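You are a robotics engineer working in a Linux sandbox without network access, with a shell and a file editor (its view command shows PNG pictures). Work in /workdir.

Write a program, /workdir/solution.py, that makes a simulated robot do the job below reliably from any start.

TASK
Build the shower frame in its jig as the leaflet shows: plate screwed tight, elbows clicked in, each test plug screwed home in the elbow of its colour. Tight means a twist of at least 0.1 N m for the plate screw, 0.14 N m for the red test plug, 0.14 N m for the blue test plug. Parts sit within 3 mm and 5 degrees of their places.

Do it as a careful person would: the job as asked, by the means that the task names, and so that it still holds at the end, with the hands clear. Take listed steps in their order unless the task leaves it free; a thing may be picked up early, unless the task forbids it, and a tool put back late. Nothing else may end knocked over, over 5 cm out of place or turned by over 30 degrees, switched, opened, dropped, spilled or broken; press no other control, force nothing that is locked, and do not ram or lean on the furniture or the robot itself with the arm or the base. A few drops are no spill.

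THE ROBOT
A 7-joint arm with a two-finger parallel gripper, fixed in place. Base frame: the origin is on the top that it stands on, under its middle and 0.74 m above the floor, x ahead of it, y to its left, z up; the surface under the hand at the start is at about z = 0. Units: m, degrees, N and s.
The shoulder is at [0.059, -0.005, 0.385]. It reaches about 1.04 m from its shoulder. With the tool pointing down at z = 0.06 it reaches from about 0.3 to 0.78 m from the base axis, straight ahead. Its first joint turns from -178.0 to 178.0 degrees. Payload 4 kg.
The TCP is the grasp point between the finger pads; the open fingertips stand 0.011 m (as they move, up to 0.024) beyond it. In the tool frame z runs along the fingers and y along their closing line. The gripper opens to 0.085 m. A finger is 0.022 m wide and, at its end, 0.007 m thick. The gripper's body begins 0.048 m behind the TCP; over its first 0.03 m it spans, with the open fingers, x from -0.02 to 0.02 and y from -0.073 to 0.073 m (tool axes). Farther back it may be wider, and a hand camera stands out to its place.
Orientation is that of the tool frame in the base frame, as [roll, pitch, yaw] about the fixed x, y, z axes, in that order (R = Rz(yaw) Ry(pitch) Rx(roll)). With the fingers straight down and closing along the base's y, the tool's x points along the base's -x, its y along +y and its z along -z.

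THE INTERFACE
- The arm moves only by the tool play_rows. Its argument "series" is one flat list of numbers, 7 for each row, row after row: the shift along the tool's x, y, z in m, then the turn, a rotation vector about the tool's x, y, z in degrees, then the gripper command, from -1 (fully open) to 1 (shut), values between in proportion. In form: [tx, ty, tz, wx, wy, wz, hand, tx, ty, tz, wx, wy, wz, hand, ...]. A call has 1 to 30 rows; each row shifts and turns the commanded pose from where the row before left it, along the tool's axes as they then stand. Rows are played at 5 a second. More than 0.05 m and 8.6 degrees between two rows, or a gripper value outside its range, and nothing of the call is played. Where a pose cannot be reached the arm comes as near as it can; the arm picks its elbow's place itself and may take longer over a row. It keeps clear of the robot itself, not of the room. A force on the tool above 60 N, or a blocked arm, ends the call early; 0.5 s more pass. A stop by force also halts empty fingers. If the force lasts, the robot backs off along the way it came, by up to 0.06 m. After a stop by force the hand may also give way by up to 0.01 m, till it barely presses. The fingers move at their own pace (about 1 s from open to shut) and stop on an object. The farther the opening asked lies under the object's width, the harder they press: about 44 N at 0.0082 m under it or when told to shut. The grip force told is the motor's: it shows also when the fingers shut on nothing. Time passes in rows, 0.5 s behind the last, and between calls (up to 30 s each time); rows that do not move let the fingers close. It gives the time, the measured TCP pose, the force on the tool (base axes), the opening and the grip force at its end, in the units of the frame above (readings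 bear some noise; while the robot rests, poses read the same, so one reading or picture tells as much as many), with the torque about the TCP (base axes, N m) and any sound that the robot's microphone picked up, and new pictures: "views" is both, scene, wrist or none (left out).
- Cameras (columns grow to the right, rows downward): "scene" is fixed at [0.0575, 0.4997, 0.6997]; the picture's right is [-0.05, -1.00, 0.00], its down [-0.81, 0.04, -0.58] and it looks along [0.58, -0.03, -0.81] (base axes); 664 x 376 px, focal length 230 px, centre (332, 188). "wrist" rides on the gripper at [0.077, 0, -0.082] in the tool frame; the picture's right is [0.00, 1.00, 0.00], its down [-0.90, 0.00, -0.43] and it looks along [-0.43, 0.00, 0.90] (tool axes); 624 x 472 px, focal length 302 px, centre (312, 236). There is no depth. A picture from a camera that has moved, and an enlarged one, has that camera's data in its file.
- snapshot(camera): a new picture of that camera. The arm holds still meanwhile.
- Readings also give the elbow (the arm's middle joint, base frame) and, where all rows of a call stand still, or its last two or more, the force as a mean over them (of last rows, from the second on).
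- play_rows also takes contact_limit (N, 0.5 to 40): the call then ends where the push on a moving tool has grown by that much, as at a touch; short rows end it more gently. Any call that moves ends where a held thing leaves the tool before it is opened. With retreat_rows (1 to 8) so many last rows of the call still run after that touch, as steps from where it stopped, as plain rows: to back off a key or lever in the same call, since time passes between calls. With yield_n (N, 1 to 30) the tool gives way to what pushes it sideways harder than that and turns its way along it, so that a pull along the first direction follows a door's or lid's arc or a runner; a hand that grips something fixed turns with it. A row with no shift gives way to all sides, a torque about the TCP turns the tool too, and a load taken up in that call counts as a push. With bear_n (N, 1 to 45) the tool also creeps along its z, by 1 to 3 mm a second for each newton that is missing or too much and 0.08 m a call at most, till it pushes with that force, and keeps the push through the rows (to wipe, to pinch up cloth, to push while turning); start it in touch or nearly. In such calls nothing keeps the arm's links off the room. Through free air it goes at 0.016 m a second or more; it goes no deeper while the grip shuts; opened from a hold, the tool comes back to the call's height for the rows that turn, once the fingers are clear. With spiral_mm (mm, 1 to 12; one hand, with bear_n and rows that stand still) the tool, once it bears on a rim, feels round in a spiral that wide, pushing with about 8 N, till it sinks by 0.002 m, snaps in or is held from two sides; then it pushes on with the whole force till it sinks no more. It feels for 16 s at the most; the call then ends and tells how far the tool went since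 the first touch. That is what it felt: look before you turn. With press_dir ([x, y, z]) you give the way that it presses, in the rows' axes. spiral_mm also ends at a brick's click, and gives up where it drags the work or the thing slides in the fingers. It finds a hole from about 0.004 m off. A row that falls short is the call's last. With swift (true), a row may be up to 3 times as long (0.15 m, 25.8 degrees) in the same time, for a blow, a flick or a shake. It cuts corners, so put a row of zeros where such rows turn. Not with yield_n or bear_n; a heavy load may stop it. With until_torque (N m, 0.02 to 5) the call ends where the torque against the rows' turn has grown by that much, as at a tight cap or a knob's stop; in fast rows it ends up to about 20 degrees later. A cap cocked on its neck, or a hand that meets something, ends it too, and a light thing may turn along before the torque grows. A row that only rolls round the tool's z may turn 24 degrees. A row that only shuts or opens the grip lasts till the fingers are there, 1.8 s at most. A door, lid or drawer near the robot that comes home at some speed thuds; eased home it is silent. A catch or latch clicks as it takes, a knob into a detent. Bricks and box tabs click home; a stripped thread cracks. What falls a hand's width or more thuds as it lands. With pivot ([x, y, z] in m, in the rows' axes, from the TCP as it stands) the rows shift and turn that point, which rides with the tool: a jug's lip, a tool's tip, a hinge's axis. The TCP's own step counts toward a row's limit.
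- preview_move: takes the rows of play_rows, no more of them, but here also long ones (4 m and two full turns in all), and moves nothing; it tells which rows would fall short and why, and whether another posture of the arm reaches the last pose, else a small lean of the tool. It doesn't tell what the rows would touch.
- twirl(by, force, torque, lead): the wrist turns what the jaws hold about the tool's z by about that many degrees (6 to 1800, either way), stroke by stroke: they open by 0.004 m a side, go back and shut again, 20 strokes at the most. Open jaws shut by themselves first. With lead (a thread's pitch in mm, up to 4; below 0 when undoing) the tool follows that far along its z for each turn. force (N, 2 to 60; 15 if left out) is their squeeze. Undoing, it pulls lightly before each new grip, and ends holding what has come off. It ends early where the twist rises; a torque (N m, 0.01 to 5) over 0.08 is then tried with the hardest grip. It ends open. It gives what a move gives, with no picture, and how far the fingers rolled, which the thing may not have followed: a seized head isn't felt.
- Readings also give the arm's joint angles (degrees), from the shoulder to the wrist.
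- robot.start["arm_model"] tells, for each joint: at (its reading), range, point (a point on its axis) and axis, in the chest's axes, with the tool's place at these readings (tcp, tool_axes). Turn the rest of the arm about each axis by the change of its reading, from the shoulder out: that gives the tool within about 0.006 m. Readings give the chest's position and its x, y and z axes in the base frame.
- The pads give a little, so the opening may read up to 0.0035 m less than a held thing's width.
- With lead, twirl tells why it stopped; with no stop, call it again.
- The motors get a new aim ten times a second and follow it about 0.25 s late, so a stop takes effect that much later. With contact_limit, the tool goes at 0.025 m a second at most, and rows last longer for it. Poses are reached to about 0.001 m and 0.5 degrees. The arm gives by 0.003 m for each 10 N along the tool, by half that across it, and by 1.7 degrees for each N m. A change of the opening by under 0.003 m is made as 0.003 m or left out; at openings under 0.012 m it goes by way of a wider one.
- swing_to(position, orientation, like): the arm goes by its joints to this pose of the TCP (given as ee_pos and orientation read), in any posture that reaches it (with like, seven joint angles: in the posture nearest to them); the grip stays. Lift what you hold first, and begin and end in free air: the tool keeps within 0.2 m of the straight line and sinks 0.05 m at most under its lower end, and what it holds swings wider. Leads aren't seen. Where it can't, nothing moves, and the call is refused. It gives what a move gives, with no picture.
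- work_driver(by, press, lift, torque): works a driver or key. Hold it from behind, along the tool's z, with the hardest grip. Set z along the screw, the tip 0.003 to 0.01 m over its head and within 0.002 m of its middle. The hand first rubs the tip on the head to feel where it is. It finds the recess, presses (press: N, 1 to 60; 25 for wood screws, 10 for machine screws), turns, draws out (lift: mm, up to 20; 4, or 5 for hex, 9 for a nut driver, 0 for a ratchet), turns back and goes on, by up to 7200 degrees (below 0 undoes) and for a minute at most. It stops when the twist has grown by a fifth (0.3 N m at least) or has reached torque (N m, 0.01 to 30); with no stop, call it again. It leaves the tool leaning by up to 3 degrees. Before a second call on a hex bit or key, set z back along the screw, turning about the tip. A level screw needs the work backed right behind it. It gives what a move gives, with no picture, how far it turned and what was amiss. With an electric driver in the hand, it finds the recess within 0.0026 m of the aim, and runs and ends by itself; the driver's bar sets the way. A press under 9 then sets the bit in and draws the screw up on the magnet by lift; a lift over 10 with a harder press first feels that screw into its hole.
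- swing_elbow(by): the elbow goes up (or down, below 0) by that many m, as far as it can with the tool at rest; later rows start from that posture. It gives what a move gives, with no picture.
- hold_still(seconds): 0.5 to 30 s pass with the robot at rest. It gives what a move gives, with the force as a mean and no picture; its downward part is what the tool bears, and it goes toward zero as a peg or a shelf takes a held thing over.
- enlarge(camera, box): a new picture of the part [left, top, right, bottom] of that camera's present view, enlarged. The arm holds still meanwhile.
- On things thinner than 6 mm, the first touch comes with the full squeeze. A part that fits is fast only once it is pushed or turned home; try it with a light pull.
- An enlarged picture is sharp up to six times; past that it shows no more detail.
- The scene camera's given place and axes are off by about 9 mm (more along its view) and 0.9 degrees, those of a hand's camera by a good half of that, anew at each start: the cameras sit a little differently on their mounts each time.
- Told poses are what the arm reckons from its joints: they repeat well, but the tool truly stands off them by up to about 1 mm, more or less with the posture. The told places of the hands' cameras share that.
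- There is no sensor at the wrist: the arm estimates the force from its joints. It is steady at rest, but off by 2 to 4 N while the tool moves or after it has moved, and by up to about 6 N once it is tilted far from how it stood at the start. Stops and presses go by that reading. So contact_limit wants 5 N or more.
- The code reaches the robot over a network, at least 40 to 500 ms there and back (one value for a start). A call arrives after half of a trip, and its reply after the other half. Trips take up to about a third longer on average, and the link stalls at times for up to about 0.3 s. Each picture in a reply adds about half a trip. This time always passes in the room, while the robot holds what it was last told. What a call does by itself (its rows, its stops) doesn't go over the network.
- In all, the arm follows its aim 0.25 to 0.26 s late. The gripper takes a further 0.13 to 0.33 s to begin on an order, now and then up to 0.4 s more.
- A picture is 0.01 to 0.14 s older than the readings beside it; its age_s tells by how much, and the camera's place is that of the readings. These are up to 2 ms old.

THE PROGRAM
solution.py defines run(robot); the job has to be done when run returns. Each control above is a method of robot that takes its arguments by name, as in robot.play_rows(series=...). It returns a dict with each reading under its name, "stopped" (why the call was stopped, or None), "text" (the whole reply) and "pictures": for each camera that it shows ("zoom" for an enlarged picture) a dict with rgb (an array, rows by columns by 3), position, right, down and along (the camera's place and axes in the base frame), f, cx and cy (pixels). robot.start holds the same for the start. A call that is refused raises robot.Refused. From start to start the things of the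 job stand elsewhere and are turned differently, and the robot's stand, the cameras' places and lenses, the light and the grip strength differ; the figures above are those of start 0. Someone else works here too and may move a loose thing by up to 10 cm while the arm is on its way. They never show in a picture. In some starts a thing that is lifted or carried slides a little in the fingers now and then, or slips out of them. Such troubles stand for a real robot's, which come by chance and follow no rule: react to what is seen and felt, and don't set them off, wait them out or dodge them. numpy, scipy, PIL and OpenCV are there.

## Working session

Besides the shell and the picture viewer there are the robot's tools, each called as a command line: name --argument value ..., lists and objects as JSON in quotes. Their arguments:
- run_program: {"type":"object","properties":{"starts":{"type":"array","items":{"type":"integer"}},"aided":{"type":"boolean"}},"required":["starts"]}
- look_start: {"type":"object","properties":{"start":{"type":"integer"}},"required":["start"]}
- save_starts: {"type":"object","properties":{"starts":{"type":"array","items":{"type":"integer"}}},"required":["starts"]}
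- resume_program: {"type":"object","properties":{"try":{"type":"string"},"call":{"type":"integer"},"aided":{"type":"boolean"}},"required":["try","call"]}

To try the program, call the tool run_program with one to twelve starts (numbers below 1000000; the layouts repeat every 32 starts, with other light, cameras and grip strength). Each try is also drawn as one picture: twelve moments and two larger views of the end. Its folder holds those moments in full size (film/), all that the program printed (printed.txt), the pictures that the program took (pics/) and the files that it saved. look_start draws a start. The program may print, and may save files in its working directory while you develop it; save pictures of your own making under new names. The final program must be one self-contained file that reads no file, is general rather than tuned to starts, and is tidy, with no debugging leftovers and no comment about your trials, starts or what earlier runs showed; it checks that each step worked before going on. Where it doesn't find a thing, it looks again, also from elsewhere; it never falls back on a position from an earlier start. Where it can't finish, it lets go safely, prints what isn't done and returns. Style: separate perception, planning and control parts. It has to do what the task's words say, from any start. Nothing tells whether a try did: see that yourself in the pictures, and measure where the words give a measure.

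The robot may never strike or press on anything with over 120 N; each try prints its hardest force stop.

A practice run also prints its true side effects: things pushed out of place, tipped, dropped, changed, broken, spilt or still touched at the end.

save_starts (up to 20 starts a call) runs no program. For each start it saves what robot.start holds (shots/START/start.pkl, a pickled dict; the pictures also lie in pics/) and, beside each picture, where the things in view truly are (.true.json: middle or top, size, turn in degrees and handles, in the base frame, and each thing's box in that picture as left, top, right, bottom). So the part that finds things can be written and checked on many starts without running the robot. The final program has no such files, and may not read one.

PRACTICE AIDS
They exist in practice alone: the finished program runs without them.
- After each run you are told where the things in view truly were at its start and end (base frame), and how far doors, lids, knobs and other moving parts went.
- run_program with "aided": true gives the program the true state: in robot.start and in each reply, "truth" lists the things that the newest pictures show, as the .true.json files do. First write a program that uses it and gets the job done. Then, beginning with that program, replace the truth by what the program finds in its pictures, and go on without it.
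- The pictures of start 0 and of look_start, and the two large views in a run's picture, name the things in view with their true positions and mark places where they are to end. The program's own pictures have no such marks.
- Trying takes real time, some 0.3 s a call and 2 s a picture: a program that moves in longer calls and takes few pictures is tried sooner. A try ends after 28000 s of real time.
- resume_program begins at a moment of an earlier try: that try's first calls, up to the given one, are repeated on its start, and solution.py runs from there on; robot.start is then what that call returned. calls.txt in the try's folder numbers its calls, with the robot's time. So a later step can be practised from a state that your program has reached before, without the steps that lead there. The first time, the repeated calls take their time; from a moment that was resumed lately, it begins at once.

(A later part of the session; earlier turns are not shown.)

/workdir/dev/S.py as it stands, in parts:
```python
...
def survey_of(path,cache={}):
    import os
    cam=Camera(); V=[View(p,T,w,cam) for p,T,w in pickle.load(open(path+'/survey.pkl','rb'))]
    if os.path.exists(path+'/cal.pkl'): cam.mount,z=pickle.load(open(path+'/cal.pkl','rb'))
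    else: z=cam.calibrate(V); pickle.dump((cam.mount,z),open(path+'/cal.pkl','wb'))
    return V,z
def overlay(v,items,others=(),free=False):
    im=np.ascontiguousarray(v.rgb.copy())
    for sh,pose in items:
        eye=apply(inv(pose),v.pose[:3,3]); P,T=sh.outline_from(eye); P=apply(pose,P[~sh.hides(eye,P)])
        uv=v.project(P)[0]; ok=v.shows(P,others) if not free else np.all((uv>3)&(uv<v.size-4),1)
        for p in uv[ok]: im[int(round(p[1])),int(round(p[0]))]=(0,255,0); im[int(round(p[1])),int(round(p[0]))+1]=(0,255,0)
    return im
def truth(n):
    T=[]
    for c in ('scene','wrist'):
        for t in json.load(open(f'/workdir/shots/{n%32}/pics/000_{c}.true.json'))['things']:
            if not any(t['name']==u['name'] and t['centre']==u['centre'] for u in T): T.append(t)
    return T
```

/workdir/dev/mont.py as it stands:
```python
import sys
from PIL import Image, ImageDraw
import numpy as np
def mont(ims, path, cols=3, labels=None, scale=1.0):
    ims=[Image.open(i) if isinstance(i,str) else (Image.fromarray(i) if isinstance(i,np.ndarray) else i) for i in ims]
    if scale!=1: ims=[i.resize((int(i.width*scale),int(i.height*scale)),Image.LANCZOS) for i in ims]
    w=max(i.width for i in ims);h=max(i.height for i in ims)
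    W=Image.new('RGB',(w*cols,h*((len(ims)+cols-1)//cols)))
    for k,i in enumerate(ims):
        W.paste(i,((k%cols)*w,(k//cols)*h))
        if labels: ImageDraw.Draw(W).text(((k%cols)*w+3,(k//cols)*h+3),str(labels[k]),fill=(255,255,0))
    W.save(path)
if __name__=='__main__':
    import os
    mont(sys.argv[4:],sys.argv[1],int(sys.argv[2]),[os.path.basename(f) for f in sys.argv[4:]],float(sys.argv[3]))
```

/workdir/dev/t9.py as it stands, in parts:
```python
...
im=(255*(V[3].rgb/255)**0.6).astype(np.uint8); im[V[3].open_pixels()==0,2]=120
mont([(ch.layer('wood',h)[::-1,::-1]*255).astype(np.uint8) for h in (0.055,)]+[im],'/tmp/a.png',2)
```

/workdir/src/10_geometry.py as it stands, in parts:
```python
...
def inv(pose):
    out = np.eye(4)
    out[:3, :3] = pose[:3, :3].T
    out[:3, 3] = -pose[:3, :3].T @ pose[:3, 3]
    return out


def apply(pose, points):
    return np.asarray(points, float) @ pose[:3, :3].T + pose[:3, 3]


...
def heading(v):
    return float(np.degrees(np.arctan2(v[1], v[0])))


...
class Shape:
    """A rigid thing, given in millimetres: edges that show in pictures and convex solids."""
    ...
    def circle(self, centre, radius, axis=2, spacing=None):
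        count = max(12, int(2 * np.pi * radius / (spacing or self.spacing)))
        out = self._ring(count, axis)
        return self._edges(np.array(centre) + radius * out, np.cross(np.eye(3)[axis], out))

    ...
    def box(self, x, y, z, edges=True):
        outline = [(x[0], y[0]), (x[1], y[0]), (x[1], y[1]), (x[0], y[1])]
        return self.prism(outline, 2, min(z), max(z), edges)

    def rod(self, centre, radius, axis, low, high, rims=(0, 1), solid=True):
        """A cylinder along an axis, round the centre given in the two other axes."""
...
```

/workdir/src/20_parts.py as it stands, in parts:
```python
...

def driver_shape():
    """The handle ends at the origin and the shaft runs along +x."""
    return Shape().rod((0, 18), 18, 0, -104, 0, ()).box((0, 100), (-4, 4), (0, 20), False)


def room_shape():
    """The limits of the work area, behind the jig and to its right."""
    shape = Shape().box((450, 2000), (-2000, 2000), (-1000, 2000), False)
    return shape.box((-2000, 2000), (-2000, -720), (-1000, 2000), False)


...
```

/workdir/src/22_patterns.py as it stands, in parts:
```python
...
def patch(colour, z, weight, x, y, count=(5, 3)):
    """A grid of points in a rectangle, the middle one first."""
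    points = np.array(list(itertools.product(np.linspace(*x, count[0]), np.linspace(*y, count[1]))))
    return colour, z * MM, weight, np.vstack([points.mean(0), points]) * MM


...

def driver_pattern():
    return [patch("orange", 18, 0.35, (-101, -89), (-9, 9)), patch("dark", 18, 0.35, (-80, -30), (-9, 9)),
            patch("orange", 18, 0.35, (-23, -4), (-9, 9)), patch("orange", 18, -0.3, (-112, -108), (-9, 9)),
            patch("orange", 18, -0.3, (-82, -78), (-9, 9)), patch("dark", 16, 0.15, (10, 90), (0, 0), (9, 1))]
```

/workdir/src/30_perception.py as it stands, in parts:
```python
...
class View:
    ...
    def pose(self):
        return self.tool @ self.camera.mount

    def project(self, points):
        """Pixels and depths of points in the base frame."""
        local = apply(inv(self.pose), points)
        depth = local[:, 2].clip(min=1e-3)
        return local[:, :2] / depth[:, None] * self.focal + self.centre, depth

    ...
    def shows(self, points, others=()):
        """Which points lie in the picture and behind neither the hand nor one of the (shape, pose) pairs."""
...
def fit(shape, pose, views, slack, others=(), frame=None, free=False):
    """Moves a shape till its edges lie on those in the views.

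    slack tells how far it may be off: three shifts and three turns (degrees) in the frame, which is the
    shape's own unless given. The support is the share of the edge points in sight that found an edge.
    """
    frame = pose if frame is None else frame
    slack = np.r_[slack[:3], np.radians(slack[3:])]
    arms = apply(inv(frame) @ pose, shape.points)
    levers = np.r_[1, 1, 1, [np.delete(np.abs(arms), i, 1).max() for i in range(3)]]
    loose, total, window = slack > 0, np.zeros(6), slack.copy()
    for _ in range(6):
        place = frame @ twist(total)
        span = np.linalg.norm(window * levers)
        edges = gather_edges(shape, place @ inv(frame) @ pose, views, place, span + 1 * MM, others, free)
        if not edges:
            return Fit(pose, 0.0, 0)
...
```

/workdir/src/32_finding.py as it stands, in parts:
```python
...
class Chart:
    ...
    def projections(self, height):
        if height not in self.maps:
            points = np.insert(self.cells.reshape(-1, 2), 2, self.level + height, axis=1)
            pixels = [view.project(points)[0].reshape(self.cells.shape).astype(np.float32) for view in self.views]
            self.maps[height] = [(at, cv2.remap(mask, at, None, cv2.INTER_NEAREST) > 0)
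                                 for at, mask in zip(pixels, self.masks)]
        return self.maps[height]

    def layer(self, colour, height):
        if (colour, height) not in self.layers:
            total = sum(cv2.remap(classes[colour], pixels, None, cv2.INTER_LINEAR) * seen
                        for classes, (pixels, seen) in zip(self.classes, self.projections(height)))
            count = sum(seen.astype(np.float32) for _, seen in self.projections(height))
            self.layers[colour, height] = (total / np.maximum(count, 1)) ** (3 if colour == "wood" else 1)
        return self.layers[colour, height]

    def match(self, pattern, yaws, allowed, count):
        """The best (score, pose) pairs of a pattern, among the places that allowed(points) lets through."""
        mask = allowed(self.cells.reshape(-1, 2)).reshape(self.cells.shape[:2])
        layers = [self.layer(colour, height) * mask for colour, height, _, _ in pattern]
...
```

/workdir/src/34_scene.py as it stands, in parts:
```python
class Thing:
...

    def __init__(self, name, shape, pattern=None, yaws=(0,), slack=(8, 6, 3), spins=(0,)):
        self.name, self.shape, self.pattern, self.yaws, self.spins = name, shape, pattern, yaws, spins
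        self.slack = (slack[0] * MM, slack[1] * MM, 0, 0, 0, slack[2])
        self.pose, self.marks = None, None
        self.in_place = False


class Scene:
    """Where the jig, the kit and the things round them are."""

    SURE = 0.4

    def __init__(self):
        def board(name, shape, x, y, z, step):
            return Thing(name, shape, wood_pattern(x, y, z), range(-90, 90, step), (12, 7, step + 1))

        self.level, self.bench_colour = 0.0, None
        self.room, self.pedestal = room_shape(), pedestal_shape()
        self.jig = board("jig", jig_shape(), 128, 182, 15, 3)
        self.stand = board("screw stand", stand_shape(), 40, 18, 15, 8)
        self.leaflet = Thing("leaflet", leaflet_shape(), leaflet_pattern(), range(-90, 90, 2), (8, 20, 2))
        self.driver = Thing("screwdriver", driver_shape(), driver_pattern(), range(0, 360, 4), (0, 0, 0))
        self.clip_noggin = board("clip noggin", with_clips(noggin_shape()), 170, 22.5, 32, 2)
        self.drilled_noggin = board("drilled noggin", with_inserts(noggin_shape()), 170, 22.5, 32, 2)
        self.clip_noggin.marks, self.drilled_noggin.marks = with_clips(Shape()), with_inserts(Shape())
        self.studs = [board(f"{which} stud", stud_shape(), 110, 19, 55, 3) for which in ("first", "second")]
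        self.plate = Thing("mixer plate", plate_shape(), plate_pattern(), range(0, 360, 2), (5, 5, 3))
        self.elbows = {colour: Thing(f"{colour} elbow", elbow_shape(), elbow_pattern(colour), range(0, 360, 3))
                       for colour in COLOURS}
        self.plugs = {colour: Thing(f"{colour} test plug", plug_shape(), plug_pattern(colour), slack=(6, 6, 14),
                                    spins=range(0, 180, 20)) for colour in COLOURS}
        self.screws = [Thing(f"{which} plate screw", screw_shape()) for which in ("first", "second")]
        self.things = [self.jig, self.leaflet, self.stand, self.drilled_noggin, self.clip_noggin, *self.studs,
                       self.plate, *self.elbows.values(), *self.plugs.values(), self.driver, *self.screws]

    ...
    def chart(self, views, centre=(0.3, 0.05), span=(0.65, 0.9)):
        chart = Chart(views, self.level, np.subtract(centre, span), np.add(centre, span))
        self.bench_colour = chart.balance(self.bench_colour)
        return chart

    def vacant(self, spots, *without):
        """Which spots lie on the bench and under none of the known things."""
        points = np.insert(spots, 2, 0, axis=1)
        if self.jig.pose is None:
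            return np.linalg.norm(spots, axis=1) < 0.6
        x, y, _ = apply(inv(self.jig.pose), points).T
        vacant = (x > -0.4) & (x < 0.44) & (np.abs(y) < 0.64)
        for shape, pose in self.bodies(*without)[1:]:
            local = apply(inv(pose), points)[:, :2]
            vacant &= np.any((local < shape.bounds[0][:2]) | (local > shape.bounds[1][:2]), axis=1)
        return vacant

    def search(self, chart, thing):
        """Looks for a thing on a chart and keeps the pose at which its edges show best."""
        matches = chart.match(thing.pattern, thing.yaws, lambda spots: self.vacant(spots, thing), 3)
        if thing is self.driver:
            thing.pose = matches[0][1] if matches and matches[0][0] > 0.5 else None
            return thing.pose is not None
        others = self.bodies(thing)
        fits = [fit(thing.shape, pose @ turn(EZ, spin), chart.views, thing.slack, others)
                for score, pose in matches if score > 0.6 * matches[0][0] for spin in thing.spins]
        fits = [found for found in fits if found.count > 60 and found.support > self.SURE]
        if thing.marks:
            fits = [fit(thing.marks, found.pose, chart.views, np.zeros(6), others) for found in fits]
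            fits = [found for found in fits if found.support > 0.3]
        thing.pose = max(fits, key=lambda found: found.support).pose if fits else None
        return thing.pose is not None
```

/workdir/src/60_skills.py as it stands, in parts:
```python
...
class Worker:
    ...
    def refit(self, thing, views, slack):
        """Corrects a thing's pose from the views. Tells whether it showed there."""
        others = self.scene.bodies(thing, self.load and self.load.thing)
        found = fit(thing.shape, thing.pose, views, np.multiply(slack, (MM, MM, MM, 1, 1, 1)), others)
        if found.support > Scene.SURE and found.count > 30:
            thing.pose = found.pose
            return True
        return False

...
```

```bash
cd /workdir && cat dev/hook.py dev/build.py dev/L dev/S.py dev/t8.py; ls runs
```

```text
# ---- development harness (never part of the final program)
import pickle, sys, traceback, os, time, base64, zlib
np.set_printoptions(suppress=True, linewidth=200, precision=2)
RESUME = None
STOP = None
def log(*a):
    with open('log.txt', 'a') as f: print(*a, file=f)
def show(p):
    return f"({p[0,3]*1e3:.1f} {p[1,3]*1e3:.1f} {p[2,3]*1e3:.1f} y{heading(p[:3,0]):.2f} t{angle_between(p[:3,2],EZ):.1f})"
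class Spy:
    def __init__(s, robot): s._r = robot; s.start = robot.start; s.Refused = robot.Refused; s.n = 0
    def __getattr__(s, name):
        def f(**k):
            s.n += 1
            r = getattr(s._r, name)(**k)
            if 'ee_pos' in r:
                o = {a: b for a, b in k.items() if a != 'series'}
                extra = [l for l in r['text'].splitlines() if l.split(':')[0] not in KNOWN]
                log(f"  #{s.n} {name} {len(k.get('series', []))//7} {o or ''} t{r['time_s']} {np.round(np.array(r['ee_pos'])*1e3,1).tolist()} {r['orientation']} F{r['force']} T{r['torque']} w{r['gripper_width']*1e3:.1f} q{np.round(r['joint angles']).astype(int).tolist()} ez{r['elbow'][2]:.2f}", *extra)
            return r
        return f
KNOWN = {'time_s','ee_pos','orientation','force','mean force','torque','gripper_width','gripper_force','joint angles','elbow','chest position','chest axes',"joints allow a turn about the tool's z of"}
_fit = fit; FITS = [0]; B = [None]
def fit(shape, pose, views, slack, others=(), frame=None, free=False):
    r = _fit(shape, pose, views, slack, others, frame, free)
    who = sys._getframe(1).f_code.co_name
    if not free and (len(views) < 5 or r.support > 0.4):
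        name = ([t.name for t in B[0].scene.things if t.shape is shape] + ['?'])[0]
        d = inv(pose) @ r.pose; FITS[0] += 1
        if len(views) < 5 and r.support > 0.15 or who in ('refit', 'weigh_up'):
            log(f" fit{FITS[0]} {who} {name} s{r.support:.2f} n{r.count} {show(r.pose)} d{d[:3,3]*1e3}{np.degrees(rotvec(d))}")
            pickle.dump((name, pose, r.pose, [(v.picture, v.tool, v.opening, v.load and (v.load.thing.name, v.load.hold)) for v in views], B[0].camera.mount, slack, frame,
                         {t.name: t.pose for t in B[0].scene.things}), open(f'fit{FITS[0]:03d}.pkl', 'wb'))
    return r
def save_state(b, spy, i):
    st = dict(n=spy.n, i=i, mount=b.camera.mount, aim=b.arm.aim, order=b.arm.order, reach=b.reach.__dict__,
              things=[(t.name, t.pose, t.in_place) for t in b.scene.things], studs=[t.name for t in b.scene.studs],
              scene={k: getattr(b.scene, k) for k in ('level', 'bench_colour')}, lens=b.lens,
              load=b.load and (b.load.thing.name, b.load.hold, b.load_width),
              overview=[(v.picture, v.tool, v.opening) for v in b.overview])
    pickle.dump(st, open(f'state{i:02d}.pkl', 'wb'))
def run(robot):
    spy = Spy(robot); first = 0
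    if RESUME:
        st = pickle.load(open(RESUME, 'rb'))
        Reach.__init__ = lambda s, start: s.__dict__.update(st['reach'])
        spy.start = dict(robot.start, pictures={'wrist': st['lens']})
    b = B[0] = Builder(spy)
    if RESUME:
        spy.n, first = st['n'], st['i']; b.camera.mount, b.arm.aim, b.arm.order = st['mount'], st['aim'], st['order']
        by = {t.name: t for t in b.scene.things}
        for n, p, ip in st['things']: by[n].pose, by[n].in_place = p, ip
        b.scene.studs = [by[n] for n in st['studs']]; b.scene.__dict__.update(st['scene'])
        b.overview = [View(p, T, w, b.camera) for p, T, w in st['overview']]
        if st['load']: b.load, b.load_width = Load(by[st['load'][0]], st['load'][1]), st['load'][2]
    try:
        for i, (name, step) in enumerate(b.steps()):
            if i < first: continue
            if i: save_state(b, spy, i)
            if i == STOP: break
            log(f'=== {i} {name} (call {spy.n}, cpu {time.process_time():.0f})'); step()
            if i == 0:
                pickle.dump([(v.picture, v.tool, v.opening) for v in b.overview], open('survey.pkl', 'wb'))
                log('level', b.scene.level, *[f'\n   {t.name} {show(t.pose) if t.pose is not None else None}' for t in b.scene.things])
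        else: save_state(b, spy, i + 1)
    except Exception:
        log(traceback.format_exc()); print(traceback.format_exc()[-400:])
"""python dev/build.py [extra.py ...] [NAME=value ...]: src/*.py (+ extras) -> solution.py"""
import glob,sys,pickle
text=''.join(open(f).read() for f in sorted(glob.glob('/workdir/src/*.py')))
for f in sys.argv[1:]:
    if f.startswith('@'):
        run,i=f[1:].split(':'); d=glob.glob(f'/workdir/runs/{run}*')[0]; p=f'{d}/state{int(i):02d}.pkl'
        text+=f'\nRESUME={p!r}\n'; print('try',d.split('/')[-1],'call',pickle.load(open(p,'rb'))['n'])
    elif '=' in f: text+='\n'+f+'\n'
    else: text+='\n\n'+open(f).read()
open('/workdir/solution.py','w').write(text)
compile(text,'solution.py','exec')
#!/bin/bash
# L run from to : compact log
python3 - "$@" <<'P'
import sys,re,glob
t=open(glob.glob(f'/workdir/runs/{sys.argv[1]}*/log.txt')[0]).read().split('\n'); a,b=sys.argv[2],sys.argv[3] if len(sys.argv)>3 else 'zzz'
on=False
for l in t:
    if l.startswith('=== '+a+' ') or l.startswith('  #'+a[1:]+' ') and a[0]=='c': on=True
    elif l.startswith('=== '+b+' ') or l.startswith('  #'+b[1:]+' ') and b[0]=='c': break
    if on:
        l=l.replace('play_rows','p').replace("'contact_limit': ",'cl').replace(', ',',')
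        if len(sys.argv)<=4: l=re.sub(r' q\[.*?\] ez\S+','',l); l=re.sub(r' T\[.*?\]','',l)
        print(l[:420])
P
import glob,pickle,time,sys,json
exec(''.join(open(f).read() for f in sorted(glob.glob('/workdir/src/*.py'))))
from mont import mont
np.set_printoptions(suppress=True,linewidth=170,precision=2)
def survey_of(path,cache={}):
    import os
    cam=Camera(); V=[View(p,T,w,cam) for p,T,w in pickle.load(open(path+'/survey.pkl','rb'))]
    if os.path.exists(path+'/cal.pkl'): cam.mount,z=pickle.load(open(path+'/cal.pkl','rb'))
    else: z=cam.calibrate(V); pickle.dump((cam.mount,z),open(path+'/cal.pkl','wb'))
    return V,z
def overlay(v,items,others=(),free=False):
    im=np.ascontiguousarray(v.rgb.copy())
    for sh,pose in items:
        eye=apply(inv(pose),v.pose[:3,3]); P,T=sh.outline_from(eye); P=apply(pose,P[~sh.hides(eye,P)])
        uv=v.project(P)[0]; ok=v.shows(P,others) if not free else np.all((uv>3)&(uv<v.size-4),1)
        for p in uv[ok]: im[int(round(p[1])),int(round(p[0]))]=(0,255,0); im[int(round(p[1])),int(round(p[0]))+1]=(0,255,0)
    return im
def truth(n):
    T=[]
    for c in ('scene','wrist'):
        for t in json.load(open(f'/workdir/shots/{n%32}/pics/000_{c}.true.json'))['things']:
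            if not any(t['name']==u['name'] and t['centre']==u['centre'] for u in T): T.append(t)
    return T
import S
from S import *
fit0=S.fit; L=[]
def fit(*a,**k):
    r=fit0(*a,**k); L.append(r.support); return r
S.fit=fit
for path in sys.argv[1:]:
    V,z0=survey_of(path); t=time.time(); sc=Scene(); sc.level=z0; ch=sc.chart(V); n=int(path.split('start')[1]); T=truth(n); out=[]
    for th in sc.things[:-2]:
        L.clear(); ok=sc.search(ch,th)
        if not ok: out.append(f'{th.name} MISSING {np.round(L,2)}'); continue
        c=apply(th.pose,(th.shape.bounds[0]+th.shape.bounds[1])/2)
        e=[np.linalg.norm(c[:2]-u['centre'][:2])*1e3 for u in T if th.name.split()[-1] in u['name'] and (th.name.split()[0] in u['name'] or 'stud' in th.name or 'driver' in th.name)]
        out.append(f"{th.name[0]}{th.name.split()[-1][:3]} "+(f'{np.round(L,2)}' if th.marks else f'{max(L+[0]):.2f}')+(f' e{min(e):.0f}' if e and min(e)>4 else ''))
    print(n,', '.join(out))
003_start5
004_start0
005_start0
006_start0
006_start2
007_start0
008_start0
009_start32
009_start34
009_start36
009_start53
010_start38
010_start42
010_start56
010_start62
010_start64
010_start66
011_start0
```

View /workdir/start0/pics/000_scene.png

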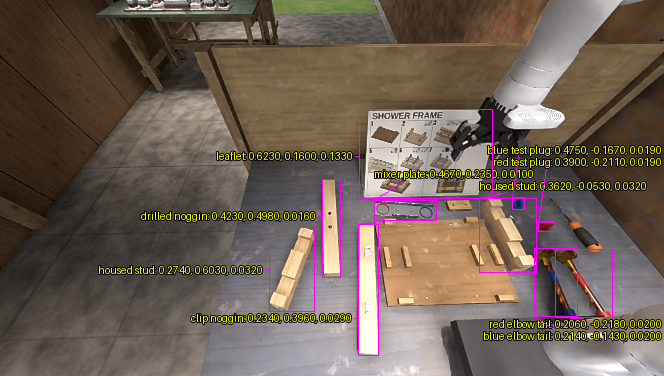

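```bash
cd /workdir/dev && time python t8.py ../runs/011_start0 ../runs/010_start* ../runs/009_start*; ls ../runs/011_start0 | head -50
```

```text
0 jjig 0.73, llea 0.75, ssta 0.76, dnog [0.61 0.75 0.17 0.01 0.6 ], cnog [0.72 0.19 0.2  0.62], fstu 0.76, sstu 0.73, mpla 0.59, relb 0.74, belb 0.70, rplu 0.67, bplu 0.65, sscr 0.00
38 jjig 0.69, llea 0.83, ssta 0.78, dnog [0.62 0.72 0.18 0.01 0.44], cnog [0.73 0.19 0.19 0.65], fstu 0.71, second stud MISSING [0.19 0.11 0.12], mpla 0.62, relb 0.70, belb 0.71, rplu 0.64, bplu 0.65, sscr 0.00
42 jjig 0.67, llea 0.73, ssta 0.69, dnog [0.54 0.68 0.48 0.02 0.53 0.27], cnog [0.65 0.18 0.43 0.58 0.26], fstu 0.66, second stud MISSING [0.11 0.14 0.1 ], mpla 0.62, relb 0.70, belb 0.66, rplu 0.58, bplu 0.58, sscr 0.00
56 jjig 0.67, llea 0.79, ssta 0.78, dnog [0.76 0.63 0.25 0.48 0.01], cnog [0.74 0.23 0.2  0.66], fstu 0.78, sstu 0.74, mpla 0.62, relb 0.75, belb 0.76, rplu 0.67, bplu 0.68, sscr 0.00
62 jjig 0.68, llea 0.74, ssta 0.72, dnog [0.69 0.58 0.44 0.47 0.01 0.13], cnog [0.65 0.2  0.2  0.54], fstu 0.71, sstu 0.69, mpla 0.59, relb 0.63, belb 0.62, rplu 0.58, bplu 0.57, sscr 0.00
64 jjig 0.72, llea 0.79, ssta 0.70, dnog [0.58 0.75 0.18 0.01 0.55], cnog [0.67 0.17 0.15 0.56], fstu 0.72, sstu 0.71, mpla 0.62, relb 0.77, belb 0.73, rplu 0.70, bplu 0.65, sscr 0.00
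66 jjig 0.69, llea 0.81, ssta 0.67, dnog [0.6  0.48 0.46 0.35 0.02 0.08], cnog [0.59 0.38 0.39 0.54], fstu 0.65, second stud MISSING [0.24 0.09 0.1 ], mpla 0.58, relb 0.58, belb 0.59, rplu 0.52, bplu 0.44, sscr 0.00 e7
32 jjig 0.61, llea 0.70, ssta 0.70, dnog [0.62 0.5  0.44 0.52 0.   0.27], cnog [0.57 0.41 0.14 0.47 0.23], fstu 0.64, sstu 0.58, mpla 0.53, relb 0.59, belb 0.55, rplu 0.57, bplu 0.59, sscr 0.00
34 jjig 0.67, llea 0.83, ssta 0.78, dnog [0.72 0.63 0.49 0.44 0.01 0.08], cnog [0.7  0.25 0.17 0.59], fstu 0.74, sstu 0.70, mpla 0.61, relb 0.63, belb 0.61, rplu 0.51, bplu 0.48, sscr 0.00 e107
36 jjig 0.63, llea 0.71, ssta 0.75, dnog [0.56 0.69 0.17 0.01 0.58], cnog [0.64 0.16 0.17 0.55], fstu 0.69, second stud MISSING [0.19 0.12 0.12], mpla 0.61, relb 0.67, belb 0.67, rplu 0.63, bplu 0.59, sscr 0.00
53 jjig 0.63, llea 0.71, ssta 0.75, dnog [0.6  0.51 0.39 0.54 0.01], cnog [0.59 0.17 0.19 0.51], fstu 0.67, sstu 0.59, mpla 0.57, relb 0.60, belb 0.52, rplu 0.67, bplu 0.66, sscr 0.00
cal.pkl
calls.txt
film
film.png
fit027.pkl
fit028.pkl
fit029.pkl
fit030.pkl
fit031.pkl
fit032.pkl
fit033.pkl
fit034.pkl
fit035.pkl
fit036.pkl
fit037.pkl
fit038.pkl
log.txt
pics
printed.txt
solution.py
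state01.pkl
state02.pkl
state03.pkl
state04.pkl
survey.pkl
real	1m20.797s
user	2m22.452s
sys	0m0.822s
```

```bash
cd /workdir/dev && cat > t10.py <<'E'
from S import *
ims=[]
for path in sys.argv[1:]:
    V,z0=survey_of(path); sc=Scene(); sc.level=z0; ch=sc.chart(V); n=int(path.split('start')[1]); T=truth(n)
    for th in sc.things[:6]: sc.search(ch,th)
    th=sc.studs[1]
    m=ch.match(th.pattern,th.yaws,lambda s: sc.vacant(s,th),8)
    mask=sc.vacant(ch.cells.reshape(-1,2),th).reshape(ch.cells.shape[:2])
    L=ch.layer('wood',0.055); im=np.dstack([L*255,L*255*(0.4+0.6*mask),L*255*(0.4+0.6*mask)+40*mask]).clip(0,255).astype(np.uint8)
    def px(p): return tuple(int(v) for v in ((p[:2]-ch.low)/ch.CELL)[::-1])
    for k,(s,p) in enumerate(m):
        cv2.polylines(im,[np.array([px(apply(p,(a*.11,b*.019,0))) for a,b in((1,1),(1,-1),(-1,-1),(-1,1))])],True,(0,255,0),1); cv2.putText(im,str(k),px(p[:3,3]),0,0.5,(0,0,255),2)
    for t in T:
        if 'stud' in t['name']: cv2.circle(im,px(np.array(t['centre'])),5,(255,0,255),2)
    print(n,np.round([s for s,p in m],2))
    ims.append(np.ascontiguousarray(im[::-1,::-1]))
from PIL import Image
Image.fromarray(np.vstack([np.hstack(ims[:2]),np.hstack(ims[2:])])).save('/tmp/a.png')
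E
python t10.py ../runs/010_start66 ../runs/009_start36 ../runs/010_start38 ../runs/010_start42
```

```text
66 [0.72 0.61 0.61 0.58 0.57 0.57 0.56 0.56]
36 [0.68 0.67 0.6  0.53 0.53 0.52 0.52 0.49]
38 [0.72 0.68 0.63 0.63 0.58 0.58 0.56 0.53]
42 [0.66 0.64 0.56 0.54 0.54 0.51 0.48 0.48]
```

View /tmp/a.png

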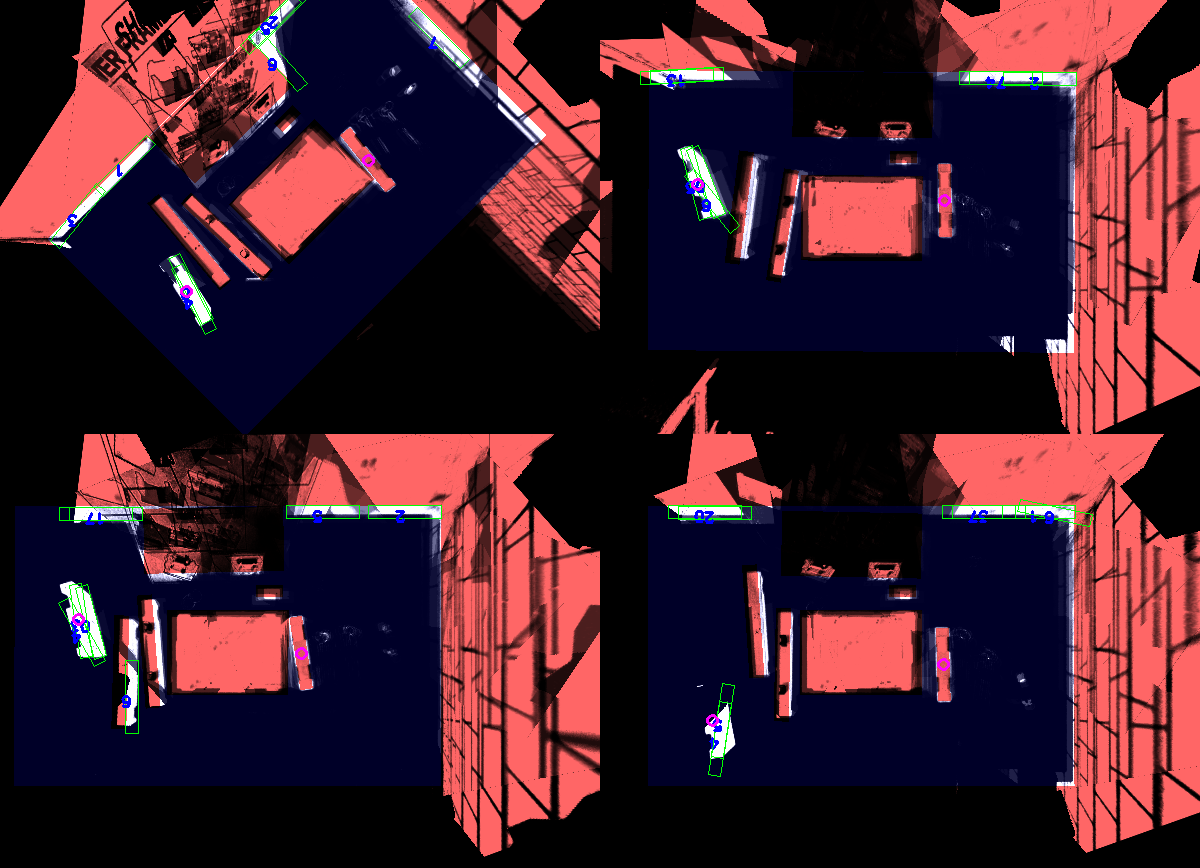

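```bash
cd /workdir/dev && python - <<'E'
import re
p='/workdir/src/32_finding.py'; s=open(p).read()
s=s.replace('''    def layer(self, colour, height):
        if (colour, height) not in self.layers:
            total = sum(cv2.remap(classes[colour], pixels, None, cv2.INTER_LINEAR) * seen
                        for classes, (pixels, seen) in zip(self.classes, self.projections(height)))
            count = sum(seen.astype(np.float32) for _, seen in self.projections(height))
            self.layers[colour, height] = (total / np.maximum(count, 1)) ** (3 if colour == "wood" else 1)
        return self.layers[colour, height]
''','''    def layer(self, colour, height):
        """How much each cell shows a colour at a height. Wood has to show from the bench up to there."""
        if (colour, height) not in self.layers:
            self.layers[colour, height] = 1
            for z in (0, height, height) if colour == "wood" else (height,):
                total = sum(cv2.remap(classes[colour], pixels, None, cv2.INTER_LINEAR) * seen
                            for classes, (pixels, seen) in zip(self.classes, self.projections(z)))
                count = sum(seen.astype(np.float32) for _, seen in self.projections(z))
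                self.layers[colour, height] *= total / np.maximum(count, 1)
        return self.layers[colour, height]
''')
open(p,'w').write(s)
p='/workdir/src/34_scene.py'; s=open(p).read()
s=s.replace('(x > -0.4) & (x < 0.44) & (np.abs(y) < 0.64)','(x > -0.4) & (x < 0.41) & (np.abs(y) < 0.66)')
open(p,'w').write(s)
E
cat > t11.py <<'E'
from S import *
import collections
R=collections.defaultdict(list)
for n in range(32):
    T=truth(n); j=[t for t in T if 'jig' in t['name'] or 'board' in t['name']]
    if n==0: print([ (t['name'],t.get('size')) for t in T])
    print(n,[(t['centre'],t.get('turn')) for t in j]) if n<3 else None
E
python t11.py; time python t8.py ../runs/011_start0 ../runs/010_start* ../runs/009_start* | sed 's/\[[^]]*\]//g'
```

```text
[('housed stud', [0.22, 0.038, 0.063]), ('housed stud', [0.22, 0.038, 0.063]), ('drilled noggin', [0.34, 0.045, 0.032]), ('clip noggin', [0.34, 0.045, 0.057]), ('mixer plate', [0.208, 0.052, 0.019]), ('plate screw', [0.011, 0.011, 0.02]), ('red elbow tail', [0.036, 0.198, 0.04]), ('red test plug', [0.034, 0.032, 0.037]), ('plate screw', [0.011, 0.011, 0.02]), ('blue elbow tail', [0.036, 0.198, 0.04]), ('blue test plug', [0.034, 0.032, 0.037]), ('leaflet', [0.42, 0.193, 0.265])]
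0 []
1 []
2 []
0 jjig 0.73, llea 0.75, ssta 0.76, dnog , cnog , fstu 0.76, sstu 0.73, mpla 0.59, relb 0.74, belb 0.70, rplu 0.67, bplu 0.65, sscr 0.00
38 jjig 0.69, llea 0.83, ssta 0.78, dnog , cnog , fstu 0.71, sstu 0.70, mpla 0.62, relb 0.70, belb 0.71, rplu 0.64, bplu 0.65, sscr 0.00
42 jjig 0.67, llea 0.73, ssta 0.71, dnog , cnog , fstu 0.66, sstu 0.80, mpla 0.62, relb 0.70, belb 0.66, rplu 0.58, bplu 0.58, sscr 0.00
56 jjig 0.67, llea 0.79, ssta 0.77, dnog , cnog , fstu 0.78, sstu 0.74, mpla 0.62, relb 0.75, belb 0.76, rplu 0.67, bplu 0.68, sscr 0.00
62 jjig 0.68, llea 0.74, ssta 0.72, dnog , cnog , fstu 0.71, sstu 0.69, mpla 0.59, relb 0.63, belb 0.62, rplu 0.58, bplu 0.57, sscr 0.00
64 jjig 0.72, llea 0.79, ssta 0.70, dnog , cnog , fstu 0.72, sstu 0.71, mpla 0.62, relb 0.77, belb 0.73, rplu 0.70, bplu 0.65, sscr 0.00
66 jjig 0.69, llea 0.81, screw stand MISSING , dnog , cnog , fstu 0.65, sstu 0.62, mpla 0.58, relb 0.58, belb 0.59, rplu 0.52, bplu 0.44, sscr 0.00 e7
32 jjig 0.61, llea 0.70, ssta 0.69, dnog , cnog , fstu 0.65, sstu 0.58, mpla 0.53, relb 0.59, belb 0.55, rplu 0.57, bplu 0.59, sscr 0.00
34 jjig 0.67, llea 0.83, ssta 0.78, dnog , cnog , fstu 0.74, sstu 0.70, mpla 0.61, relb 0.63, belb 0.61, rplu 0.51, bplu 0.48, sscr 0.00 e107
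36 jjig 0.63, llea 0.71, ssta 0.75, dnog , cnog , fstu 0.69, sstu 0.65 e5, mpla 0.61, relb 0.67, belb 0.67, rplu 0.63, bplu 0.59, sscr 0.00
53 jjig 0.63, llea 0.71, ssta 0.75, dnog , cnog , fstu 0.67, sstu 0.59, mpla 0.57, relb 0.60, belb 0.52, rplu 0.67, bplu 0.66, sscr 0.00
real	1m19.801s
user	2m22.465s
sys	0m0.809s
```

```bash
cd /workdir/dev && cat > t12.py <<'E'
from S import *
ims=[]
for path in ['../runs/009_start34','../runs/010_start66','../runs/011_start0','../runs/010_start62']:
    V,z0=survey_of(path); sc=Scene(); sc.level=z0; ch=sc.chart(V); n=int(path.split('start')[1]); T=truth(n)
    sc.search(ch,sc.jig); sc.search(ch,sc.driver); P=sc.driver.pose
    print(n,[t for t in T if 'driver' in t['name']], P[:3,3], heading(P[:3,0]))
    if n==66:
        sc.search(ch,sc.leaflet); m=ch.match(sc.stand.pattern,sc.stand.yaws,lambda s: sc.vacant(s,sc.stand),6); print([(round(s,2),(inv(sc.jig.pose)@p)[:2,3]) for s,p in m])
    vs=sorted(V,key=lambda v:-v.shows(apply(P,np.c_[np.linspace(-.2,.1,20),np.zeros(20),np.zeros(20)])).sum()+np.linalg.norm(v.pose[:2,3]-P[:2,3]))[:2]
    for v in vs:
        im=overlay(v,[(sc.driver.shape,P)]); c=v.project(apply(P,[[-.05,0,0]]))[0][0].astype(int)
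        im=np.pad(im,((100,100),(100,100),(0,0)))[c[1]:c[1]+200,c[0]:c[0]+200]
        ims.append(cv2.resize(im,(300,300),interpolation=cv2.INTER_CUBIC))
from PIL import Image
Image.fromarray(np.vstack([np.hstack(ims[:4]),np.hstack(ims[4:])])).save('/tmp/a.png')
E
python t12.py
```

```text
34 [{'name': 'orange screwdriver', 'centre': [0.779, -0.25, 0.015], 'size': [0.204, 0.034, 0.031], 'yaw': 39.0, 'tilt': 0, 'foot_top_z': [0.0, 0.031], 'handles': [[0.735, -0.285, 0.015]], 'box': [173, 95, 223, 116]}] [ 0.69 -0.31  0.  ] -144.00000000000003
66 [{'name': 'orange screwdriver', 'centre': [0.779, -0.25, 0.015], 'size': [0.204, 0.034, 0.031], 'yaw': 39.0, 'tilt': 0, 'foot_top_z': [0.0, 0.031], 'handles': [[0.735, -0.285, 0.015]], 'box': [173, 95, 223, 116]}] [ 0.78 -0.24 -0.  ] 40.0
[(0.81, array([-0.08,  0.25])), (0.74, array([0.2 , 0.26])), (0.72, array([ 0.37, -0.23])), (0.71, array([ 0.19, -0.13])), (0.7, array([0.11, 0.44])), (0.7, array([0.27, 0.34]))]
0 [] [ 0.4  -0.32 -0.  ] 4.0
62 [] [ 0.03 -0.37 -0.  ] -48.000000000000036
```

View /tmp/a.png

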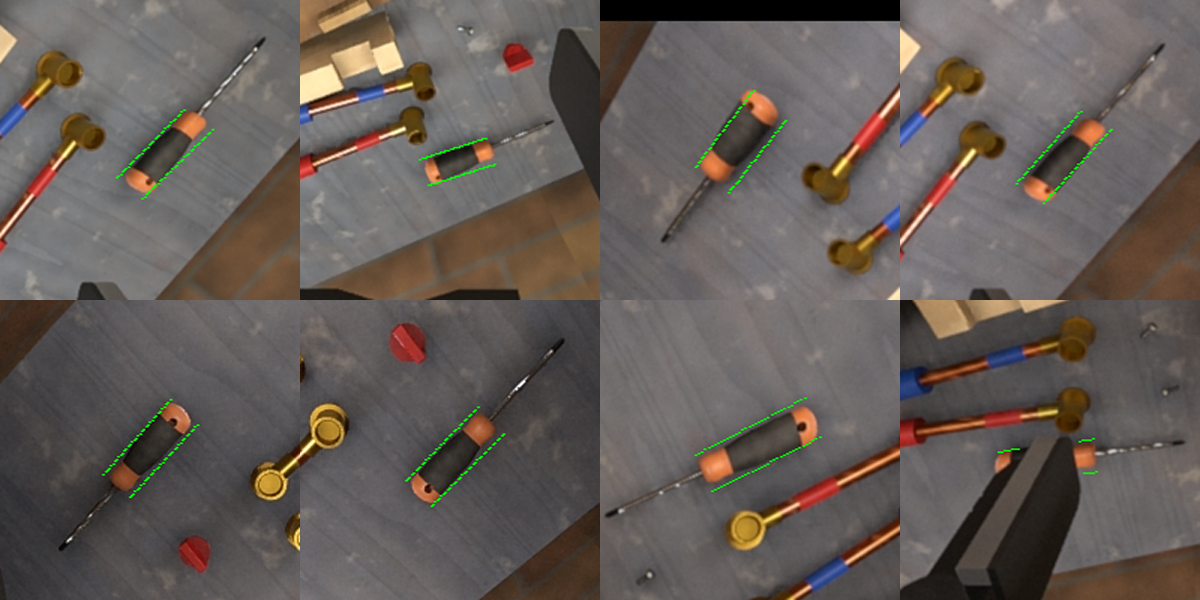

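```bash
cd /workdir/dev && python - <<'E'
p='/workdir/src/20_parts.py'; s=open(p).read()
a=s.index('def driver_shape'); b=s.index('def room_shape')
s=s[:a]+'''def driver_shape():
    """The handle lies round the origin and the shaft runs along +x."""
    shape = Shape().rod((0, 15), 3, 0, 54, 150, ()).rod((0, 15), 15, 0, -35, 5, (), solid=False)
    return shape.box((-54, 54), (-18, 18), (0, 33), False)


'''+s[b:]
open(p,'w').write(s)
p='/workdir/src/22_patterns.py'; s=open(p).read()
a=s.index('def driver_pattern')
s=s[:a]+'''def driver_pattern():
    return [patch("orange", 18, 0.35, (-48, -34), (-9, 9)), patch("dark", 18, 0.35, (-22, 22), (-9, 9)),
            patch("orange", 18, 0.35, (34, 48), (-9, 9)), patch("orange", 18, -0.3, (-62, -58), (-9, 9)),
            patch("orange", 18, -0.3, (58, 62), (-9, 9))]
'''
open(p,'w').write(s)
p='/workdir/src/34_scene.py'; s=open(p).read()
s=s.replace('driver_pattern(), range(0, 360, 4), (0, 0, 0))','driver_pattern(), range(0, 360, 4), (3, 5, 6), (0, 180))')
s=s.replace('''        if thing is self.driver:
            thing.pose = matches[0][1] if matches and matches[0][0] > 0.5 else None
            return thing.pose is not None
''','')
s=s.replace('''[self.jig, self.leaflet, self.stand, self.drilled_noggin, self.clip_noggin, *self.studs,
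                       self.plate,''','''[self.jig, self.leaflet, self.drilled_noggin, self.clip_noggin, *self.studs, self.stand,
                       self.plate,''')
s=s.replace('self.vacant(spots, thing), 3)','self.vacant(spots, thing), 4)')
open(p,'w').write(s)
s=open('t8.py').read().replace("if th.marks else","if 'driver' in th.name else"); open('t8.py','w').write(s)
E
time python t8.py ../runs/011_start0 ../runs/010_start* ../runs/009_start* | sed 's/jjig.*ssta/ssta/; s/mpla.*bplu//'
```

```text
Traceback (most recent call last):
  File "/workdir/dev/t8.py", line 10, in <module>
    L.clear(); ok=sc.search(ch,th)
                  ~~~~~~~~~^^^^^^^
  File "<string>", line 799, in search
  File "/workdir/dev/t8.py", line 5, in fit
    r=fit0(*a,**k); L.append(r.support); return r
  File "<string>", line 596, in fit
ValueError: zero-size array to reduction operation maximum which has no identity

real	0m10.277s
user	0m16.689s
sys	0m0.608s
```

```bash
cd /workdir/dev && python - <<'E'
p='/workdir/src/30_perception.py'; s=open(p).read()
s=s.replace('arms = apply(inv(frame) @ pose, shape.points)','arms = apply(inv(frame) @ pose, np.vstack([shape.points, *[rod[0] for rod in shape.rods]]))')
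open(p,'w').write(s)
E
time python t8.py ../runs/011_start0 ../runs/010_start* ../runs/009_start* | sed 's/jjig.*ssta/ssta/; s/mpla.*bplu//'
```

```text
0 ssta 0.94,  0.65, sscr [0.5  0.03]
38 ssta 0.95,  0.65, sscr [0.45 0.02]
42 ssta 0.72,  0.58, sscr [0.05 0.58]
56 ssta 0.77,  0.68, sscr [0.02 0.58]
62 ssta 0.72,  0.57, sscr [0.48 0.02]
64 ssta 0.90,  0.65, sscr [0.47 0.03]
66 ssta 0.92,  0.44, screwdriver MISSING [0.4  0.07]
32 ssta 0.74,  0.59, sscr [0.44 0.02]
34 ssta 0.78,  0.48, sscr [0.46 0.08] e12
36 ssta 0.86,  0.59, sscr [0.58 0.08]
53 ssta 0.75,  0.66, sscr [0.55 0.08]
real	1m25.485s
user	2m33.101s
sys	0m0.837s
```

```bash
cd /workdir/dev && cat > t13.py <<'E'
import S
from S import *
fit0=S.fit; L=[]
def fit(*a,**k):
    r=fit0(*a,**k); L.append(r); return r
S.fit=fit
for path in sys.argv[1:]:
    V,z0=survey_of(path); sc=Scene(); sc.level=z0; ch=sc.chart(V)
    for th in sc.things[:7]:
        L.clear(); sc.search(ch,th)
    print(path[-2:],[(round(r.support,2),r.count,((inv(sc.jig.pose)@r.pose)[:2,3]*1e3).round().tolist()) for r in L])
E
python t13.py ../runs/011_start0 ../runs/010_start38 ../runs/010_start66 ../runs/010_start42 ../runs/009_start36
```

```text
t0 [(0.77, 1453, [185.0, -125.0]), (0.68, 74, [-10.0, 477.0]), (0.94, 34, [47.0, 443.0])]
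38 [(0.78, 1222, [185.0, -125.0]), (0.27, 109, [214.0, 504.0]), (0.95, 56, [29.0, 465.0]), (0.94, 45, [112.0, 501.0])]
66 [(0.0, 0, [368.0, -231.0]), (0.68, 1144, [185.0, -125.0]), (0.92, 37, [29.0, 484.0]), (0.12, 146, [392.0, -253.0])]
42 [(0.71, 1409, [185.0, -125.0]), (0.72, 7, [-265.0, 467.0]), (0.58, 21, [-302.0, 461.0])]
36 [(0.75, 1356, [184.0, -125.0]), (0.44, 33, [38.0, 494.0]), (0.86, 56, [123.0, 531.0])]
```

```bash
cd /workdir && python - <<'E'
p='/workdir/src/34_scene.py'; s=open(p).read()
s=s.replace('''        fits = [found for found in fits if found.count > 60 and found.support > self.SURE]
''','''        fits = [found for found in fits if found.support * min(1, found.count / 200) > thing.sure]
''')
s=s.replace('''    def __init__(self, name, shape, pattern=None, yaws=(0,), slack=(8, 6, 3), spins=(0,)):
        self.name, self.shape, self.pattern, self.yaws, self.spins = name, shape, pattern, yaws, spins
''','''    def __init__(self, name, shape, pattern=None, yaws=(0,), slack=(8, 6, 3), spins=(0,), sure=0.38):
        self.name, self.shape, self.pattern, self.yaws, self.spins = name, shape, pattern, yaws, spins
        self.sure = sure
''')
s=s.replace('(3, 5, 6), (0, 180))','(3, 5, 6), (0, 180), 0.25)')
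s=s.replace('''    SURE = 0.4

''','')
open(p,'w').write(s)
p='/workdir/src/60_skills.py'; s=open(p).read()
s=s.replace('Scene.SURE','thing.sure')
open(p,'w').write(s)
E
python dev/build.py dev/hook.py && dev/L 011 3 4 | cut -c1-200 | tail -32
```

```text
=== 3 left stud (call 46,cpu 16)
  #47 p 1  t84.6 [348.8,28.1,196.2] [-179.8,11.7,-0.2] F[0.5,-0.4,-0.9] w85.1
  #48 p 19  t89.1 [295.8,595.8,188.6] [179.9,0.0,-18.6] F[1.9,-1.0,0.1] w85.1
 fit33 refit first stud s0.76 n322 (274.3 603.2 0.3 y-18.60 t0.0) d[ 0.3  -0.75  1.23][ 0.    0.   -0.02]
  #50 p 1  t90.7 [295.9,595.7,188.7] [179.9,0.0,-18.6] F[1.9,-0.9,0.1] w58.3
  #51 p 10  t93.3 [276.2,603.8,96.0] [179.9,0.0,-18.6] F[1.6,-0.8,-0.1] w58.3
 fit34 refit first stud s0.82 n297 (274.2 603.5 -0.1 y-18.60 t0.0) d[-0.25  0.15 -0.36][ 0.  0. -0.]
  #53 p 3  t94.6 [276.2,603.7,95.9] [179.9,0.1,-18.6] F[1.6,-0.7,-0.1] w58.3
  #54 p 9 {cl9} t96.9 [275.4,603.4,62.1] [179.9,0.1,-18.6] F[1.1,-1.0,0.3] w58.3
  #55 p 1  t98.3 [276.2,603.4,62.4] [179.9,0.1,-18.6] F[0.7,-1.3,0.6] w38.0
  #56 p 5  t99.9 [275.7,603.7,73.6] [179.9,0.1,-18.6] F[0.6,-1.2,-3.4] w38.0
 fit35 weigh_up first stud s0.80 n242 (273.6 604.4 11.0 y-18.61 t0.1) d[-2.04  0.07 -2.31][ 0.07 -0.23 -0.01]
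  #58 p 23  t105.2 [299.2,300.6,118.7] [179.9,0.1,-0.2] F[1.3,0.0,-2.0] w38.0
 fit36 weigh_up first stud s0.76 n242 (297.1 300.6 56.1 y-0.21 t0.2) d[0.03 0.05 0.03][ 0.07 -0.02  0.  ]
 fit37 refit jig s0.68 n81 (295.8 165.0 -0.6 y0.02 t0.0) d[ 0.08 -0.29 -0.5 ][0.  0.  0.1]
  #60 p 3  t106.6 [299.3,300.6,118.9] [179.9,0.1,-0.2] F[1.3,0.0,-2.1] w38.0
  #61 p 7 {cl12} t108.5 [299.4,299.7,100.4] [179.9,0.1,-0.2] F[0.2,-0.4,-2.7] w38.0
  #62 p 15 {cl12} t111.8 [296.7,300.5,84.9] [179.9,-0.3,-0.1] F[0.6,-1.0,-2.6] w38.0 stopped in row 13: the force on the tool changed by as much as was asked; the commanded pose now lies on the row's 
  #63 p 1  t112.9 [296.7,300.5,85.0] [179.9,-0.3,-0.1] F[0.7,-1.0,-0.5] w48.5
  #64 p 5  t114.5 [296.3,301.0,134.8] [179.9,-0.3,-0.2] F[0.6,-0.7,-0.6] w48.5
  #65 p 1  t115.8 [296.3,299.9,134.4] [179.9,-0.3,-0.2] F[1.0,-1.4,0.2] w85.1
  #66 p 6  t117.6 [314.6,299.3,210.3] [179.9,-0.3,-0.2] F[1.1,0.4,-0.9] w85.1
 fit38 refit first stud s0.70 n323 (296.5 301.0 17.3 y-0.09 t0.5) d[ 1.44  0.48 -5.01][-0.    0.    0.02]
```

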